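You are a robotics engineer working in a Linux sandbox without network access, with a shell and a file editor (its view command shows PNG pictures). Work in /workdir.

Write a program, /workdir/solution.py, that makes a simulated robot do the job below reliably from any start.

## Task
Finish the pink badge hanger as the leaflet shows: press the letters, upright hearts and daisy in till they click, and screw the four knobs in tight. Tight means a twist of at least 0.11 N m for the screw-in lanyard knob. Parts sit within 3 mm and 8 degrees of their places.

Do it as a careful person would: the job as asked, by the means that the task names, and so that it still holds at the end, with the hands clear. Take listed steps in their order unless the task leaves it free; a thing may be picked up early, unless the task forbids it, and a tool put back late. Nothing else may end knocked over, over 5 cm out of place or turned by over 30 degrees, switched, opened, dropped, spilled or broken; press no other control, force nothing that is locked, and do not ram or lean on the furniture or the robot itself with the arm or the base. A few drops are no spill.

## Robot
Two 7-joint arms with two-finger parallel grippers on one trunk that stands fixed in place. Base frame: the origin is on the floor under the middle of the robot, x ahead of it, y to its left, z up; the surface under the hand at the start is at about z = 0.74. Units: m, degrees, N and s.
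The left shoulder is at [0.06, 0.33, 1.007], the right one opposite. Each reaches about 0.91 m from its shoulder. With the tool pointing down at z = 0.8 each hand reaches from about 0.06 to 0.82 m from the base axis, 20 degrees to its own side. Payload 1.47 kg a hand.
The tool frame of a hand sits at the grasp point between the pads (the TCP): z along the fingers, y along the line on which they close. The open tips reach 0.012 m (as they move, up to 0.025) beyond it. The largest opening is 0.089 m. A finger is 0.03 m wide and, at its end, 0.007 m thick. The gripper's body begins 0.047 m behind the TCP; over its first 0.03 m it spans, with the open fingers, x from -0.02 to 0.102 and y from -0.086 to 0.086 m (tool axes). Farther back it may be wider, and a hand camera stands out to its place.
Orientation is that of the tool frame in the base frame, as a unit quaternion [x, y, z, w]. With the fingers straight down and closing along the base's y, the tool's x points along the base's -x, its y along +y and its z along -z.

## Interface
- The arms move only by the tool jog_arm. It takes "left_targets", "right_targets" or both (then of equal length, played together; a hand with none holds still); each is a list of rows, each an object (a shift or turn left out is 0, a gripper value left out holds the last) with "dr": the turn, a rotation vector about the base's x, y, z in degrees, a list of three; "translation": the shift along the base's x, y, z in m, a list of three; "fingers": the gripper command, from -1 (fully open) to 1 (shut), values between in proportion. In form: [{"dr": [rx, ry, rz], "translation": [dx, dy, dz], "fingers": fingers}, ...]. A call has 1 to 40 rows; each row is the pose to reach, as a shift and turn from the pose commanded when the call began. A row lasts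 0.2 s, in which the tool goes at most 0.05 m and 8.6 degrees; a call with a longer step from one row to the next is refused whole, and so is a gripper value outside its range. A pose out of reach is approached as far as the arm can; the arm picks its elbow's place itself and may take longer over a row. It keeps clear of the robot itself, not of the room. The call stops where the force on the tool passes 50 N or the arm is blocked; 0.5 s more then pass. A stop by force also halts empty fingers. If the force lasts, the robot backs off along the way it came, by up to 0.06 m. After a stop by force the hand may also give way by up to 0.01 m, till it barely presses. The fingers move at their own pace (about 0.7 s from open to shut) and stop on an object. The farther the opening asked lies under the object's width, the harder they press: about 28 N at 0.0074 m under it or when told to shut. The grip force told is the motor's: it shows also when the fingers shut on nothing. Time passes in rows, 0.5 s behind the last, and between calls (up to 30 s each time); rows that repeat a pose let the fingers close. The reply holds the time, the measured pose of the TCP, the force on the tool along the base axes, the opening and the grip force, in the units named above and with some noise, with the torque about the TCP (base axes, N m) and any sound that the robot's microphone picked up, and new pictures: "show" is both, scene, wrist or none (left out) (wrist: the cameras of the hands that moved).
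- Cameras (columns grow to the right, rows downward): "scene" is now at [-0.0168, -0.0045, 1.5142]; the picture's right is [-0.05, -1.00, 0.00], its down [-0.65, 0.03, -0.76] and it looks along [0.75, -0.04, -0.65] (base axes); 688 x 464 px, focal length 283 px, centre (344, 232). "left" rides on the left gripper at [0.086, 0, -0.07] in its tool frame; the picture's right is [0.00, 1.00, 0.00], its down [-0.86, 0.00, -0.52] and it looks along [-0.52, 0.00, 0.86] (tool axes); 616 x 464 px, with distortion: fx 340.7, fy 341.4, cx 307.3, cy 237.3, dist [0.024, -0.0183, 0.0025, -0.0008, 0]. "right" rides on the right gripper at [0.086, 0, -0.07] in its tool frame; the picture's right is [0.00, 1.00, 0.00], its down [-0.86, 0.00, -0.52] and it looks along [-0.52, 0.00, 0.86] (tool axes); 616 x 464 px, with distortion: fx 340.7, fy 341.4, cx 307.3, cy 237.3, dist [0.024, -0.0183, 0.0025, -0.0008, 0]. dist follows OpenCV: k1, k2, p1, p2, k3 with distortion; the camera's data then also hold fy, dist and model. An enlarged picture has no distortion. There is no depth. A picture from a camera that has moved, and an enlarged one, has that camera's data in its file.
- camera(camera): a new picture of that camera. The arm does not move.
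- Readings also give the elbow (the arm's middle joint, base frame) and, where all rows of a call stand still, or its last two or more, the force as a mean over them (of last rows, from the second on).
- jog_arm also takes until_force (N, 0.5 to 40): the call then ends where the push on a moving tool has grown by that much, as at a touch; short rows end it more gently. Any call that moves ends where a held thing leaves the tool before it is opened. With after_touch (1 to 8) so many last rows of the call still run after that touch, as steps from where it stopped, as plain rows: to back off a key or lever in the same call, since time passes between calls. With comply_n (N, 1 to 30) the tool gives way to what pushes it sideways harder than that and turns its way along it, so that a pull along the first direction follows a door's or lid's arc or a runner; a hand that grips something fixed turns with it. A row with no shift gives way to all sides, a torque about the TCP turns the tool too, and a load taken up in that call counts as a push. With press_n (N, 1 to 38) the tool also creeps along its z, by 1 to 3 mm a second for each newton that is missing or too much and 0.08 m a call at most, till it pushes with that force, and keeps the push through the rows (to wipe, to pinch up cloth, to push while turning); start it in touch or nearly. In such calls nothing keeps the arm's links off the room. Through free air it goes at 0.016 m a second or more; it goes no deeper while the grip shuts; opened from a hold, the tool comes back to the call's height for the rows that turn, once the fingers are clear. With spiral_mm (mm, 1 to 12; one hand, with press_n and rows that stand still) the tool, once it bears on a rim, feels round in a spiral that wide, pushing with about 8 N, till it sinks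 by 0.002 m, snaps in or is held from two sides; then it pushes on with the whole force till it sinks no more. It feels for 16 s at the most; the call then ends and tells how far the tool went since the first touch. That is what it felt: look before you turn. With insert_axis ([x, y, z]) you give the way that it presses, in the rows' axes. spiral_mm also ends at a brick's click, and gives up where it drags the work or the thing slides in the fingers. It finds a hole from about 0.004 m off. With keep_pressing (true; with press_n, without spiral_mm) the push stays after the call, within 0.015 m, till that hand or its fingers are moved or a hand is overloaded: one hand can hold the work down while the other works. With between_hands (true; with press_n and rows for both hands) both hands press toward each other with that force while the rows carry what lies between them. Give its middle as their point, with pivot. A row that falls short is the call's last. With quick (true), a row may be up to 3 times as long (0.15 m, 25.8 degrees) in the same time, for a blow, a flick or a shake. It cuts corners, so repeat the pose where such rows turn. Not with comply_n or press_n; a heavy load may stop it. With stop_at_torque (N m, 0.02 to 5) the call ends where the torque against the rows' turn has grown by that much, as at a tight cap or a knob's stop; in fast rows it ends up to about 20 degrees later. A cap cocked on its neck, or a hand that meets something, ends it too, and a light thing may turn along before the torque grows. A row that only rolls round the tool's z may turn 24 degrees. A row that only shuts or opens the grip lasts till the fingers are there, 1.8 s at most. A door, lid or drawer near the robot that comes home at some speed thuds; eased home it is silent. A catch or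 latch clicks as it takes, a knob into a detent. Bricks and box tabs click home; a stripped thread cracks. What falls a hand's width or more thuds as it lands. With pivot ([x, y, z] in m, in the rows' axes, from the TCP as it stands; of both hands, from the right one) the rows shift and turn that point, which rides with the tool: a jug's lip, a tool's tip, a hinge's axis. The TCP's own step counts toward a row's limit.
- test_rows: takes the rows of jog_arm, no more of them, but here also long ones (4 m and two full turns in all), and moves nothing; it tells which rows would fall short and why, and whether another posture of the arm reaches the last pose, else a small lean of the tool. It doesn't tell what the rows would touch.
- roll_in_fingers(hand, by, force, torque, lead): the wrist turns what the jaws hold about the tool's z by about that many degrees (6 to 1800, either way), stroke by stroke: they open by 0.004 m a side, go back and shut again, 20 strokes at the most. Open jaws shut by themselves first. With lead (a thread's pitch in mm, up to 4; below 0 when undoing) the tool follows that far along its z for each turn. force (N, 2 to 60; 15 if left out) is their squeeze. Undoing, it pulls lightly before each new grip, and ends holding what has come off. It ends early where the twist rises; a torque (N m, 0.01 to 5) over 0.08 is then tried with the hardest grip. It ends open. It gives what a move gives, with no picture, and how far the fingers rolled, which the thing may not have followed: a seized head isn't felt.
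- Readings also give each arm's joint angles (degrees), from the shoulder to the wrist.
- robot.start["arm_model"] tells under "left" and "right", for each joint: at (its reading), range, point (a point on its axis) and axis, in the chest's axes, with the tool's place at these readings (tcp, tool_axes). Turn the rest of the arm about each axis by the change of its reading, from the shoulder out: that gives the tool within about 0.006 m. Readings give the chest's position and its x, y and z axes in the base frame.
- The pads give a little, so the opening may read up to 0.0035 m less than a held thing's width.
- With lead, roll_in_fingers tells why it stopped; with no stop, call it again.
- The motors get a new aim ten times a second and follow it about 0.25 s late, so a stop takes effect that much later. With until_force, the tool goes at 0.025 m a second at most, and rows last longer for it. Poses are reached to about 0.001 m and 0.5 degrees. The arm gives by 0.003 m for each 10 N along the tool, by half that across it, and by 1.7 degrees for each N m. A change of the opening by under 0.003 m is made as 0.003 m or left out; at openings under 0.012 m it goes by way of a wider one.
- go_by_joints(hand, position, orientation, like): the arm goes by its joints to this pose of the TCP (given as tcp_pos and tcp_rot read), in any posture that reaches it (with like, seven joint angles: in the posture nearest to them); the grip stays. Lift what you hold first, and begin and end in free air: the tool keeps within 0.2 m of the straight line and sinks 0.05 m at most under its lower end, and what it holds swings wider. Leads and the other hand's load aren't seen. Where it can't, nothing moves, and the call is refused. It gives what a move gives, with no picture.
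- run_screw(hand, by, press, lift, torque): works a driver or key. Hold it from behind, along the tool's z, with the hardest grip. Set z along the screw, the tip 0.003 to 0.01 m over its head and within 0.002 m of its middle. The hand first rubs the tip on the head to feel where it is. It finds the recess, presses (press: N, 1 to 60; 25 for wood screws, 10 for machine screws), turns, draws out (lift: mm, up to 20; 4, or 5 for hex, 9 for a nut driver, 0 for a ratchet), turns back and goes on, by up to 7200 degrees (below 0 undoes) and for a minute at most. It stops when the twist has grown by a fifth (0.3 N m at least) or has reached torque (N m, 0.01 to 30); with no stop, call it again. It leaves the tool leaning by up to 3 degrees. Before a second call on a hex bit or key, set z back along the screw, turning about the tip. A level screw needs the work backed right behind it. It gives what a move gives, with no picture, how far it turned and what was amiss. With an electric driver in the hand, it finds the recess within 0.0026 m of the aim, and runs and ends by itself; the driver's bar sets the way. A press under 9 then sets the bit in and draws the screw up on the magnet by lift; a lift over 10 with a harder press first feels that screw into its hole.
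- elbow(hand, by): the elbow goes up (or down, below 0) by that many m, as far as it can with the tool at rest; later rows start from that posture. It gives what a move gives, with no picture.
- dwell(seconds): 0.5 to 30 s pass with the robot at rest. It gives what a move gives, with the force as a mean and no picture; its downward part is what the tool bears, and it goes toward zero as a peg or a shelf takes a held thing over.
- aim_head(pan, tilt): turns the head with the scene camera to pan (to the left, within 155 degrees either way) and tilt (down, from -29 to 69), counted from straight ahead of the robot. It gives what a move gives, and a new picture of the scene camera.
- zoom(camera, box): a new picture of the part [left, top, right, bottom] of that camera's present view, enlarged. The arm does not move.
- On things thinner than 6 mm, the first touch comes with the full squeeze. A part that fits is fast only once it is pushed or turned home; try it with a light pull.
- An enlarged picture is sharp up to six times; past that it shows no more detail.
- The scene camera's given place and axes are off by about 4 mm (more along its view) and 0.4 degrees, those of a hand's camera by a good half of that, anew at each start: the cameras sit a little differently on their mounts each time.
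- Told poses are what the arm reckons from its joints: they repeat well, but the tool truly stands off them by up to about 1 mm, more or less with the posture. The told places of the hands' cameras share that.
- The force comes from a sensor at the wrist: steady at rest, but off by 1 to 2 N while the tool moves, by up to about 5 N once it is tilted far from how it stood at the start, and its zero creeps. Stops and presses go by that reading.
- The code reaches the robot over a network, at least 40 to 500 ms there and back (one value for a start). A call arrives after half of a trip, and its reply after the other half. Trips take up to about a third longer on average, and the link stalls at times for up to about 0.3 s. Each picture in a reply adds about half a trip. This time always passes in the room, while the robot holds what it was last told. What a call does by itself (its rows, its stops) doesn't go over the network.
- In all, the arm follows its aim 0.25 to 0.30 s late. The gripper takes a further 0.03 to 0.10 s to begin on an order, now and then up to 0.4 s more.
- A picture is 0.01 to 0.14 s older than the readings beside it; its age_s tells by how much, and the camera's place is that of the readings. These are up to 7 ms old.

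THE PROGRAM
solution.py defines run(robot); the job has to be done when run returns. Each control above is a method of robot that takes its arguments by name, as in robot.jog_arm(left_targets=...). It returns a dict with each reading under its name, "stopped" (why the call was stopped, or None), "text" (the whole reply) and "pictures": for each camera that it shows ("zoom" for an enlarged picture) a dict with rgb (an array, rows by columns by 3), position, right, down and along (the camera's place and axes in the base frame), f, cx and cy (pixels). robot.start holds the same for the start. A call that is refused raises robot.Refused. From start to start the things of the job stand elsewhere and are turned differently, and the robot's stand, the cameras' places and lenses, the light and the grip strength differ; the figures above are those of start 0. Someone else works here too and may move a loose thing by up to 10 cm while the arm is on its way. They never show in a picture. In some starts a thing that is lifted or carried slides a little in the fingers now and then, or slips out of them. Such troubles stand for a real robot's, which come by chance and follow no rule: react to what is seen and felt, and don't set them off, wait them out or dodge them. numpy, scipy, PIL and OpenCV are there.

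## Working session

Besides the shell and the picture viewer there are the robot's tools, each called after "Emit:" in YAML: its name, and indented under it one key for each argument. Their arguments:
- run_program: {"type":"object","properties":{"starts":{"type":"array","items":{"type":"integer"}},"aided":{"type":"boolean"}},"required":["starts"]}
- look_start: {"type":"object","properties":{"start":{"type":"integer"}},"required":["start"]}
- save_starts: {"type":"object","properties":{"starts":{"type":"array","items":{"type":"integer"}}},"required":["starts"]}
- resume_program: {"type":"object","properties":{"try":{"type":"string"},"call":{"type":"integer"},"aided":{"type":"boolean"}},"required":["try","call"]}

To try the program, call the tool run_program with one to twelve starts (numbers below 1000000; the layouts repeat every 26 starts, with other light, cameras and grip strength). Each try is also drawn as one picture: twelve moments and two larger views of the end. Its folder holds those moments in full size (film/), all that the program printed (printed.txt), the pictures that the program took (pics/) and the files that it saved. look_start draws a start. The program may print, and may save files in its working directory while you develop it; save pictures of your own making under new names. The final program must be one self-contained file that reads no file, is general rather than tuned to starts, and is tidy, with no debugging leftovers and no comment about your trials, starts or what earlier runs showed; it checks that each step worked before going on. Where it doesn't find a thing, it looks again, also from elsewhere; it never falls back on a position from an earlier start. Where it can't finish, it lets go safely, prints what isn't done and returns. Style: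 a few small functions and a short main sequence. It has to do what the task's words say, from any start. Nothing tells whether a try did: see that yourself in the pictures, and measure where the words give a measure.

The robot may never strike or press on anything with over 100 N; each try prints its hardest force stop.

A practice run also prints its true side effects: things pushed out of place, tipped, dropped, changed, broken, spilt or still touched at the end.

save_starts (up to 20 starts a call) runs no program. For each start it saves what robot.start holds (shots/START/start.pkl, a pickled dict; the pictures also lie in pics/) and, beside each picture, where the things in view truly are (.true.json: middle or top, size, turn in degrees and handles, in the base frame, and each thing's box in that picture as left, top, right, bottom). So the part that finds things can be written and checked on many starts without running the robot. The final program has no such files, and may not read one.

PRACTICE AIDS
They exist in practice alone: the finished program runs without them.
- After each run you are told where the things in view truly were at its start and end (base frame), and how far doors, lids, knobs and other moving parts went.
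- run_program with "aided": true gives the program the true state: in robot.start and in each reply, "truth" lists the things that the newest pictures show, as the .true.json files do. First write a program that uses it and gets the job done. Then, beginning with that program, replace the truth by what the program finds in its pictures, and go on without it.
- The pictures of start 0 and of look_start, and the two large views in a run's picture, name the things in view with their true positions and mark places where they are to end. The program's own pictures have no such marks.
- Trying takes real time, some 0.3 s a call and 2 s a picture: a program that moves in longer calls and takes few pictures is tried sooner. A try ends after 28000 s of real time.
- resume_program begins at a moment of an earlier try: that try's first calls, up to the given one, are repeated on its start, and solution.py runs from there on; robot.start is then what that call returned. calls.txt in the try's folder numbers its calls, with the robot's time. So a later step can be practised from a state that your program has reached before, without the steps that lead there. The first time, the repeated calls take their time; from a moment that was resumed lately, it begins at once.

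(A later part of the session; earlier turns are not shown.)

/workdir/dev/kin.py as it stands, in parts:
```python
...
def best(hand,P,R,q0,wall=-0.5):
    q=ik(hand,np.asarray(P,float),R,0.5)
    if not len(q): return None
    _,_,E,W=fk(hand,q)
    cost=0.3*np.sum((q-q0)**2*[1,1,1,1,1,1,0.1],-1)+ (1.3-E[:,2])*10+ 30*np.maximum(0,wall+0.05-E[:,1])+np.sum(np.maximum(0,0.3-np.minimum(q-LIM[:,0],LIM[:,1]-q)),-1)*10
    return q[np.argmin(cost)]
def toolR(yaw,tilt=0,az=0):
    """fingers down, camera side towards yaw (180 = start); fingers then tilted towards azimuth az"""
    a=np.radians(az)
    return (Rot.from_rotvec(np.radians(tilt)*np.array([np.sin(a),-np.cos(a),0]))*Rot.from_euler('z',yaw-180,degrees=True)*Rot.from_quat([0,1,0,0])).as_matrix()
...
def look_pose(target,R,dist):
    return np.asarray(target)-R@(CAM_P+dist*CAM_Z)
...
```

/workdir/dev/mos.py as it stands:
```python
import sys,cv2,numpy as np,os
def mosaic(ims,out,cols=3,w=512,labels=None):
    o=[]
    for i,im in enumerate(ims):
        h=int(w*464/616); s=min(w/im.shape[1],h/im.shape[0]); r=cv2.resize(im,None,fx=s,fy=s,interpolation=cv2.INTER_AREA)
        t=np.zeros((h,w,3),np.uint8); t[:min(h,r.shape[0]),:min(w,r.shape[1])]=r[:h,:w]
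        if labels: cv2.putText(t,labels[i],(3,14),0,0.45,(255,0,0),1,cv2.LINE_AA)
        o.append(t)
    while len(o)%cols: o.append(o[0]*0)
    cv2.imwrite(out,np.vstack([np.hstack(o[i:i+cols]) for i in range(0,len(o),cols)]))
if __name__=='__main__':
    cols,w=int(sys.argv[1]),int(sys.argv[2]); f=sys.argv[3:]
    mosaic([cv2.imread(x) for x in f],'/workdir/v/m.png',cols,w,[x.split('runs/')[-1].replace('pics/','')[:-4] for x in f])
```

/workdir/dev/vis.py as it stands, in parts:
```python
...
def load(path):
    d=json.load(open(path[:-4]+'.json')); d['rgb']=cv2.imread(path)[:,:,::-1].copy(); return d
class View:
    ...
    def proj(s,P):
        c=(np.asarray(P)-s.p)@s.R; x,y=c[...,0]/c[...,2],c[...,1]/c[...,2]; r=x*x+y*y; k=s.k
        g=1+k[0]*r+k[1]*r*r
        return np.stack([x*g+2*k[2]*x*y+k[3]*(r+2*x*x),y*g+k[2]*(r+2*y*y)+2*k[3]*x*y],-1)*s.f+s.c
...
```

View /workdir/v/m.png

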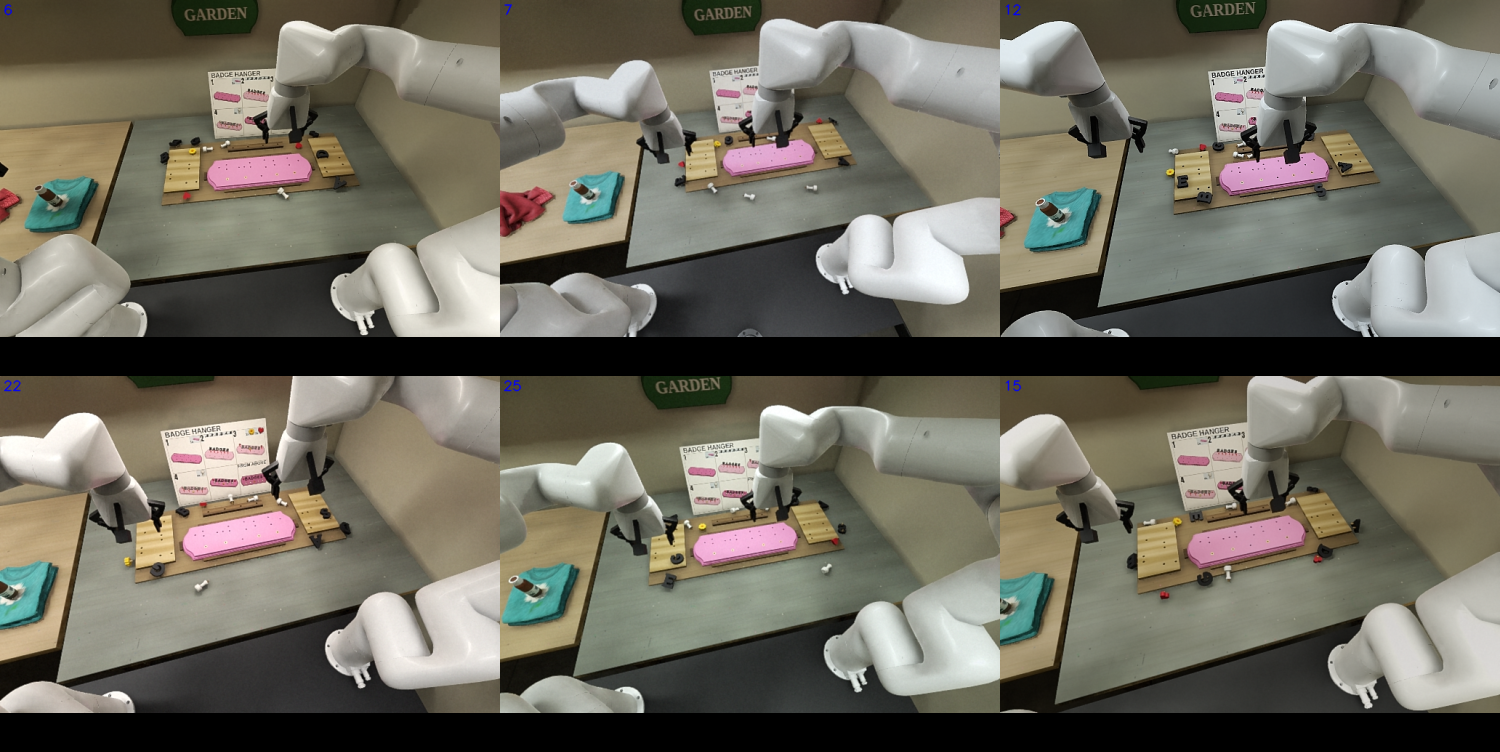

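```bash
cd /workdir
cat > dev/bot0.py <<'E'
import sys,os,time,json,pickle
from kin import *
np.set_printoptions(precision=4,suppress=True,linewidth=170)
class B:
    def __init__(s,robot): s.r=robot; s.st=robot.start; s.n=0; s.wall=-0.5
    def q(s,h): return np.radians(s.st[h+'_joint angles'])
    def P(s,h): return np.array(s.st[h+'_tcp_pos'])
    def R(s,h): return Rot.from_quat(s.st[h+'_tcp_rot']).as_matrix()
    def go(s,h,P,R,q=None):
        if q is None: q=best(h,P,R,s.q(h),s.wall)
        if q is None: print('no ik',P); return False
        try: s.st=s.r.go_by_joints(hand=h,position=list(map(float,P)),orientation=list(Rot.from_matrix(R).as_quat()),like=list(np.degrees(q)))
        except s.r.Refused as e: print('refused',e); return False
        if s.st['stopped']: print('STOP',s.st['stopped'])
        return True
    def jog(s,h,rows,**k):
        s.st=s.r.jog_arm(**{h+'_targets':rows},**k); return s.st
    def line(s,h,d,step=0.02,**k):
        d=np.array(d,float); n=int(np.ceil(np.linalg.norm(d)/step))
        return s.jog(h,[{'translation':list(d*(i+1)/n)} for i in range(n)],**k)
    def grip(s,h,f): return s.jog(h,[{'fingers':float(f)}])
    def snap(s,cam,name,box=None):
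        r=s.r.camera(camera=cam) if box is None else s.r.zoom(camera=cam,box=[int(b) for b in box])
        p=list(r['pictures'].values())[0]; p['cam']=cam; p['truth']=r.get('truth'); p['st']={k:v for k,v in s.st.items() if k not in('pictures','text','truth','arm_model')}
        s.n+=1; pickle.dump(p,open(f'{s.n:03d}_{name}.pkl','wb')); return p
E
cat > solution.py <<'E'
import sys; sys.path.insert(0,'/workdir/dev')
from bot0 import *
def run(robot):
    b=B(robot); b.wall=-0.7
    R=toolR(0,31,0); b.go('right',look_pose([0.557,-0.225,0.768],R,0.3),R); b.snap('right','cal')
    R=toolR(180); b.go('right',look_pose([0.557,-0.225,0.768],R,0.3),R); b.snap('right','cal')
    R=toolR(90); b.go('right',look_pose([0.557,-0.225,0.768],R,0.3),R); b.snap('right','cal')
    b.go('left',[0.42,0.05,0.93],toolR(180))
    R=toolR(-90,59,90); b.go('right',look_pose([0.42,0.05,0.99],R,0.33),R)
    for f in (-1,0,1):
        b.grip('left',f); print(f,b.st['left_gripper_width']); b.snap('right','side')
    b.go('left',[0.42,0.05,0.93],toolR(-90))
    for f in (-1,-0.5,0,0.5,1):
        b.grip('left',f); print(f,b.st['left_gripper_width']); b.snap('right','front'); b.snap('left','own')
    b.go('right',[0.4,-0.3,1.0],toolR(90))
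    b.go('left',[0.3,0.2,0.80],toolR(90))
    for f in (1,0.7,0.4,0.1,-0.2,-0.6,-1):
        b.grip('left',f); c=b.st['clock']
        b.line('left',[0,0,0.772-b.P('left')[2]])
        b.line('left',[0,0,-0.03],0.001,until_force=3); 
        print(f,b.st['left_gripper_width'],b.P('left'),b.st['left_force'],b.st['stopped'],b.st['clock']-c)
        b.line('left',[0,0,0.02])
    print(b.st['text'])
E
```

```text
(no output)
```

Emit:
run_program:
  starts: [7]

```text
start 7: the program ran to its end; ended at 84 s after 60 calls; force stops 0; side effects: none; picture: runs/006_start7/film.png
truly, at the start (base frame, m): pegged letter b middle [0.749, 0.141, 0.757], turned -59.0 degrees; pegged letter a middle [0.452, -0.555, 0.758], turned 148.0 degrees; pegged letter d middle [0.711, -0.361, 0.762], turned 51.0 degrees; pegged letter g middle [0.695, -0.047, 0.76], turned 70.0 degrees; pegged letter e middle [0.496, 0.191, 0.755], turned -2.0 degrees; pegged letter s middle [0.741, -0.634, 0.754], turned -32.0 degrees; wooden heart middle [0.598, 0.187, 0.75], turned 55.0 degrees; wooden heart middle [0.754, -0.559, 0.759], turned 70.0 degrees; wooden daisy middle [0.681, 0.016, 0.759], turned 9.0 degrees; screw-in lanyard knob middle [0.431, 0.056, 0.755], turned -147.0 degrees; screw-in lanyard knob middle [0.367, -0.087, 0.751], turned -24.0 degrees; screw-in lanyard knob middle [0.356, -0.358, 0.751], turned 150.0 degrees; screw-in lanyard knob middle [0.668, -0.259, 0.76], turned 5.0 degrees; drilled pink plaque middle [0.557, -0.225, 0.759], turned -90.0 degrees; badge hanger work board middle [0.602, -0.225, 0.75], turned -90.0 degrees; fabric paint middle [0.474, 0.54, 0.831], turned -90.0 degrees
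truly, at the end (base frame, m): pegged letter b middle [0.749, 0.141, 0.757], turned -59.0 degrees; pegged letter a middle [0.452, -0.555, 0.758], turned 148.0 degrees; pegged letter d middle [0.711, -0.361, 0.762], turned 51.0 degrees; pegged letter g middle [0.695, -0.047, 0.76], turned 70.0 degrees; pegged letter e middle [0.496, 0.191, 0.755], turned -2.0 degrees; pegged letter s middle [0.741, -0.634, 0.754], turned -32.0 degrees; wooden heart middle [0.598, 0.187, 0.75], turned 55.0 degrees; wooden heart middle [0.754, -0.559, 0.759], turned 70.0 degrees; wooden daisy middle [0.681, 0.016, 0.759], turned 9.0 degrees; screw-in lanyard knob middle [0.431, 0.056, 0.755], turned -147.0 degrees; screw-in lanyard knob middle [0.367, -0.087, 0.751], turned -24.0 degrees; screw-in lanyard knob middle [0.356, -0.358, 0.751], turned 150.0 degrees; screw-in lanyard knob middle [0.668, -0.259, 0.76], turned 5.0 degrees; drilled pink plaque middle [0.557, -0.225, 0.759], turned -90.0 degrees; badge hanger work board middle [0.602, -0.225, 0.75], turned -90.0 degrees; fabric paint middle [0.474, 0.54, 0.831], turned -90.0 degrees
-1 0.0888
0 0.044
1 0.0
-1 0.0888
-0.5 0.0667
0 0.0448
0.5 0.0219
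1 0.0
1 0.0 [0.2999 0.2003 0.7645] [0.1, 0.0, 0.1] stopped in row 10 (left hand): the force on the tool changed by as much as was asked; the commanded pose now lies on the row's line, as far along as the tool got 3.700000000000003
0.7 0.0127 [0.3003 0.2002 0.7654] [0.1, 0.1, -0.1] stopped in row 9 (left hand): the force on the tool changed by as much as was asked; the commanded pose now lies on the row's line, as far along as the tool got 3.299999999999997
0.4 0.0267 [0.3001 0.2    0.7653] [-0.1, 0.1, -0.4] stopped in row 8 (left hand): the force on the tool changed by as much as was asked; the commanded pose now lies on the row's line, as far along as the tool got 3.1999999999999957
0.1 0.04 [0.3    0.2003 0.7644] [-0.4, 0.6, 0.9] stopped in row 10 (left hand): the force on the tool changed by as much as was asked; the commanded pose now lies on the row's line, as far along as the tool got 3.700000000000003
-0.2 0.0529 [0.3    0.2004 0.7627] [0.0, 0.1, 0.7] stopped in row 12 (left hand): the force on the tool changed by as much as was asked; the commanded pose now lies on the row's line, as far along as the tool got 4.0
-0.6 0.0707 [0.3002 0.2002 0.7586] [-0.2, 0.0, 0.4] stopped in row 15 (left hand): the force on the tool changed by as much as was asked; the commanded pose now lies on the row's line, as far along as the tool got 4.599999999999994
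-1 0.0888 [0.3002 0.2003 0.7525] [0.0, 0.2, 0.6] stopped in row 21 (left hand): the force on the tool changed by as much as was asked; the commanded pose now lies on the row's line, as far along as the tool got 5.900000000000006
clock: 84.3
left_tcp_pos: [0.2999, 0.2005, 0.7721]
left_tcp_rot: [0.707, 0.707, 0.0, 0.001]
left_force: [0.0, 0.0, -0.3]
left_ft_torque: [-0.01, 0.0, 0.0]
left_gripper_width: 0.0888
left_finger_force: 0.0
left_joint angles: [40.9, -12.1, -14.8, 168.9, -7.7, 22.8, 123.6]
left_elbow: [0.0599, 0.348, 1.3039]
right_tcp_pos: [0.4, -0.3003, 0.9997]
right_tcp_rot: [0.708, 0.706, -0.001, -0.002]
right_force: [0.1, -0.1, -0.1]
right_ft_torque: [0.01, 0.02, 0.0]
right_gripper_width: 0.0888
right_finger_force: 0.1
right_joint angles: [18.5, -26.7, -11.5, 136.4, -5.3, 70.2, -79.8]
right_elbow: [-0.0181, -0.367, 1.2919]
left joints allow a turn about the tool's z of: [340.0, -60.0]
chest position: [-0.0001, 0.0, 1.0071]
chest axes: [[1.0, 0.0, 0.0], [0.0, 1.0, 0.0], [0.0, 0.0, 1.0]]
head pan, tilt: [-11.2, 53.5]
```

```bash
cd /workdir/dev; cat > t.py <<'E'
from vis import *
import pickle
from mos import mosaic
F=sorted(glob.glob('/workdir/runs/006_start7/*.pkl'))
fix=np.load('fix_005_start7.npy')
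ims=[];lab=[]
for f in F:
    d=pickle.load(open(f,'rb'))
    if 'side' in f or 'front' in f:
        v=View(d,fix); st=d['st']; P=np.array(st['left_tcp_pos']); R=Rot.from_quat(st['left_tcp_rot']).as_matrix()
        A,Z=np.meshgrid(np.arange(-0.13,0.13,0.0005),np.arange(-0.28,0.04,0.0005))
        if 'side' in f: L=np.stack([A,A*0,Z],-1)
        else: L=np.stack([A*0,A,Z],-1)
        uv=v.proj(P+L@R.T).astype(np.float32)
        im=cv2.remap(v.rgb,uv[...,0],uv[...,1],cv2.INTER_CUBIC)[:,:,::-1].copy()
        im=(255*(im/255.)**0.6).astype(np.uint8)
        for a in range(-120,130,20):
            cv2.line(im,(260+2*a,0),(260+2*a,640),(0,200,0) if a else (0,0,255),1) if a%40==0 else None
        for z in range(-280,41,40):
            cv2.line(im,(0,560+2*z),(520,560+2*z),(0,200,0) if z else (0,0,255),1); cv2.putText(im,str(z),(2,558+2*z),0,0.4,(255,0,0))
        ims.append(im); print(f,st['left_gripper_width'],R.T@(v.p-P))
cv2.imwrite('/workdir/v/a.png',np.vstack([np.hstack([ims[0],ims[2],ims[3]]),np.hstack([ims[5],ims[6],ims[7]])]))
E
python3 t.py
```

```text
/workdir/runs/006_start7/004_side.pkl 0.0888 [-0.0001 -0.3336 -0.06  ]
/workdir/runs/006_start7/005_side.pkl 0.044 [-0.0001 -0.3336 -0.06  ]
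/workdir/runs/006_start7/006_side.pkl 0.0 [-0.0001 -0.3336 -0.06  ]
/workdir/runs/006_start7/007_front.pkl 0.0888 [ 0.3337 -0.0012 -0.0586]
/workdir/runs/006_start7/009_front.pkl 0.0667 [ 0.3336 -0.0012 -0.0591]
/workdir/runs/006_start7/011_front.pkl 0.0448 [ 0.3336 -0.0012 -0.0591]
/workdir/runs/006_start7/013_front.pkl 0.0219 [ 0.3336 -0.0012 -0.0591]
/workdir/runs/006_start7/015_front.pkl 0.0 [ 0.3336 -0.0012 -0.0591]
```

View /workdir/v/a.png

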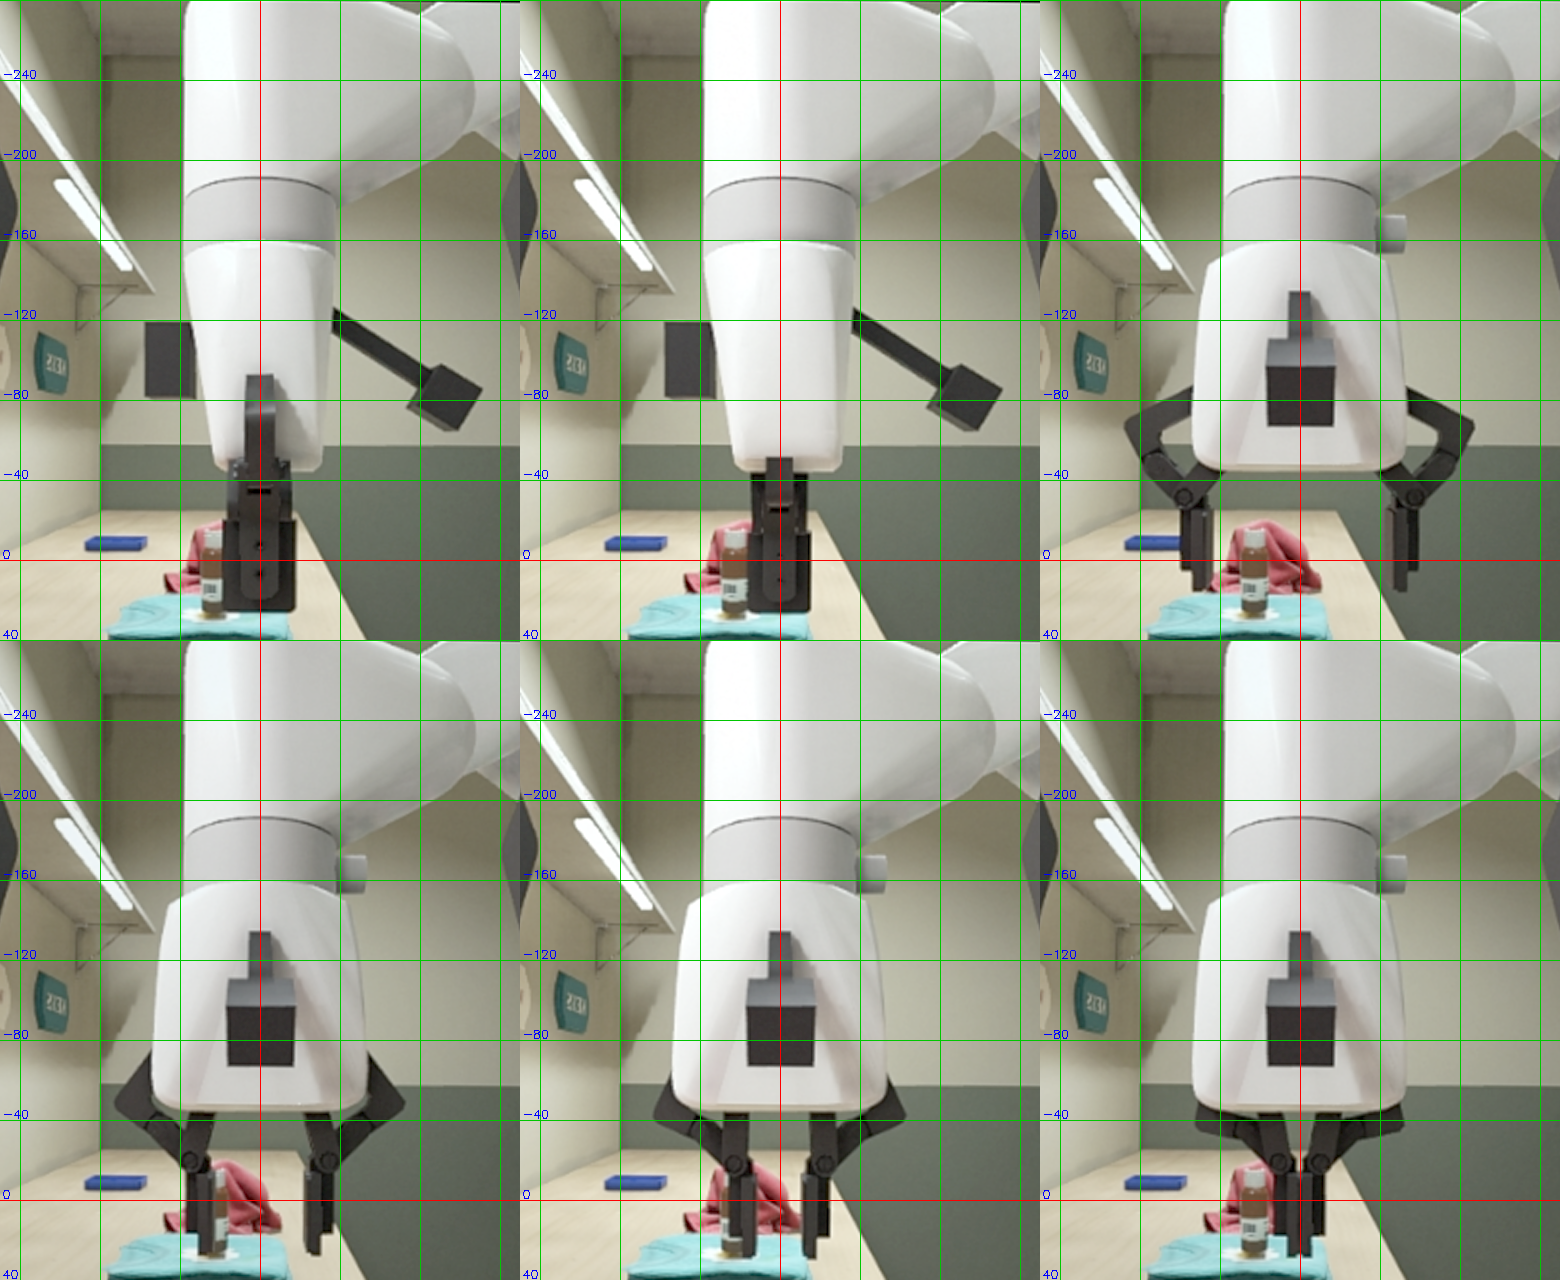

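```bash
cd /workdir
cat > solution.py <<'E'
import sys; sys.path.insert(0,'/workdir/dev')
from bot0 import *
from vis import View
PTS=np.array([[x,y,z] for x,y,z in [(.015,.05,.02),(-.015,.05,.02),(.015,-.05,.02),(-.015,-.05,.02),(.11,0,-.08),(.1,0,-.06),(-.06,0,-.08),(0,.09,-.06),(0,-.09,-.06),(.04,0,-.28),(-.04,0,-.28),(0,.04,-.28),(0,-.04,-.28)]])
def views(b,h,p,c,dist):
    out=[]
    for yaw in range(0,360,30):
        for tilt,azs in ((0,[0]),(18,range(0,360,45)),(33,range(0,360,45)),(48,range(0,360,45))):
            for az in azs:
                R=toolR(yaw,tilt,az); P=look_pose(p,R,dist); d=R@CAM_Z
                if d[2]>-0.72: continue
                G=P+PTS@R.T
                if G[:,2].min()<0.825 or (G[:,0]-0.796-(G[:,2]-0.74)*0.567).max()>-0.04 or G[:,1].min()<c-0.56 or G[:,1].max()>c+0.62: continue
                q=ik(h,P,R,4.0)
                if not len(q): continue
                _,_,E,W=fk(h,q)
                q=q[(E[:,1]>c-0.45)&(E[:,2]>1.15)&(q[:,5]>0)&(abs(q[:,4])<1.6)&(abs(q[:,2])<1.7)&(abs(q[:,0])<1.7)&(q[:,3]<2.8)&(abs(q[:,6])<2.9)]
                if len(q): out.append((P,R,d,q))
    return out
def pick(b,h,V,f):
    q0=b.q(h); best=None
    for P,R,d,q in V:
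        co=np.sum((q-q0)**2*[1,1,1,1,1,1,.3],-1)*0.15+(1.3-fk(h,q)[2][:,2])*5+f(d); i=co.argmin()
        if best is None or co[i]<best[0]: best=(co[i],P,R,d,q[i])
    return best[1:]
def run(robot):
    b=B(robot); t0=time.time()
    tr=robot.start['truth']
    c=[t for t in tr if 'plaque' in t['name']][0]['centre'][1]; b.wall=c-0.42
    park={'left':([0.33,0.42,1.0],toolR(90)),'right':([0.33,c-0.33,1.0],toolR(-90))}
    b.go('left',*park['left']); b.go('right',*park['right'])
    tr=b.snap('scene','head')['truth']; v=View(b.snap('scene','head'))
    for y0,y1 in ((c-0.52,c),(c,c+0.52)):
        uv=v.proj([[x,y,0.75] for x in (0.32,0.84) for y in (y0,y1)]); b.snap('scene','headzoom',np.r_[np.maximum(uv.min(0),0),np.minimum(uv.max(0),[688,464])])
    parts=[t for t in tr if any(k in t['name'] for k in ('pegged','wooden','knob'))]
    print(len(parts))
    for h,s in (('right',-1),('left',1)):
        y=c+(0.0 if h=='right' else 0.1)
        for want in ([0.5,0,-1],[0,-s*0.6,-1],[-0.3,0,-1]):
            w=np.array(want)/np.linalg.norm(want)
            P,R,d,q=pick(b,h,views(b,h,[0.57,y,0.768],c,0.3),lambda d:-15*d@w); b.go(h,P,R,q); b.snap(h,'cal')
        for x,yy in ((0.68,c+s*0.32),(0.48,c+s*0.32)):
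            P,R,d,q=pick(b,h,views(b,h,[x,yy,0.75],c,0.33),lambda d:15*d[2]); b.go(h,P,R,q); b.snap(h,'survey')
        for t in sorted(parts,key=lambda t:t['centre'][0]):
            p=np.array(t['centre'])
            if (p[1]>max(c+0.03,-0.05))!=(h=='left'): continue
            V=views(b,h,p,c,0.22); d0=None
            if not V: print('no view',t); continue
            for k in range(2):
                P,R,d,q=pick(b,h,V,(lambda d:20*d[2]) if k==0 else (lambda d:10*abs(d@d0-0.77))); d0=d
                if not b.go(h,P,R,q): continue
                pic=b.snap(h,'part%02d_%s'%(parts.index(t),t['name'].split()[-1]),[307-85,237-64,307+85,237+64])
        b.go(h,*park[h])
    pickle.dump(parts,open('parts.pickle','wb'))
    print('real',time.time()-t0,'cpu',time.process_time(),b.st['text'][-200:])
E
```

```text
(no output)
```

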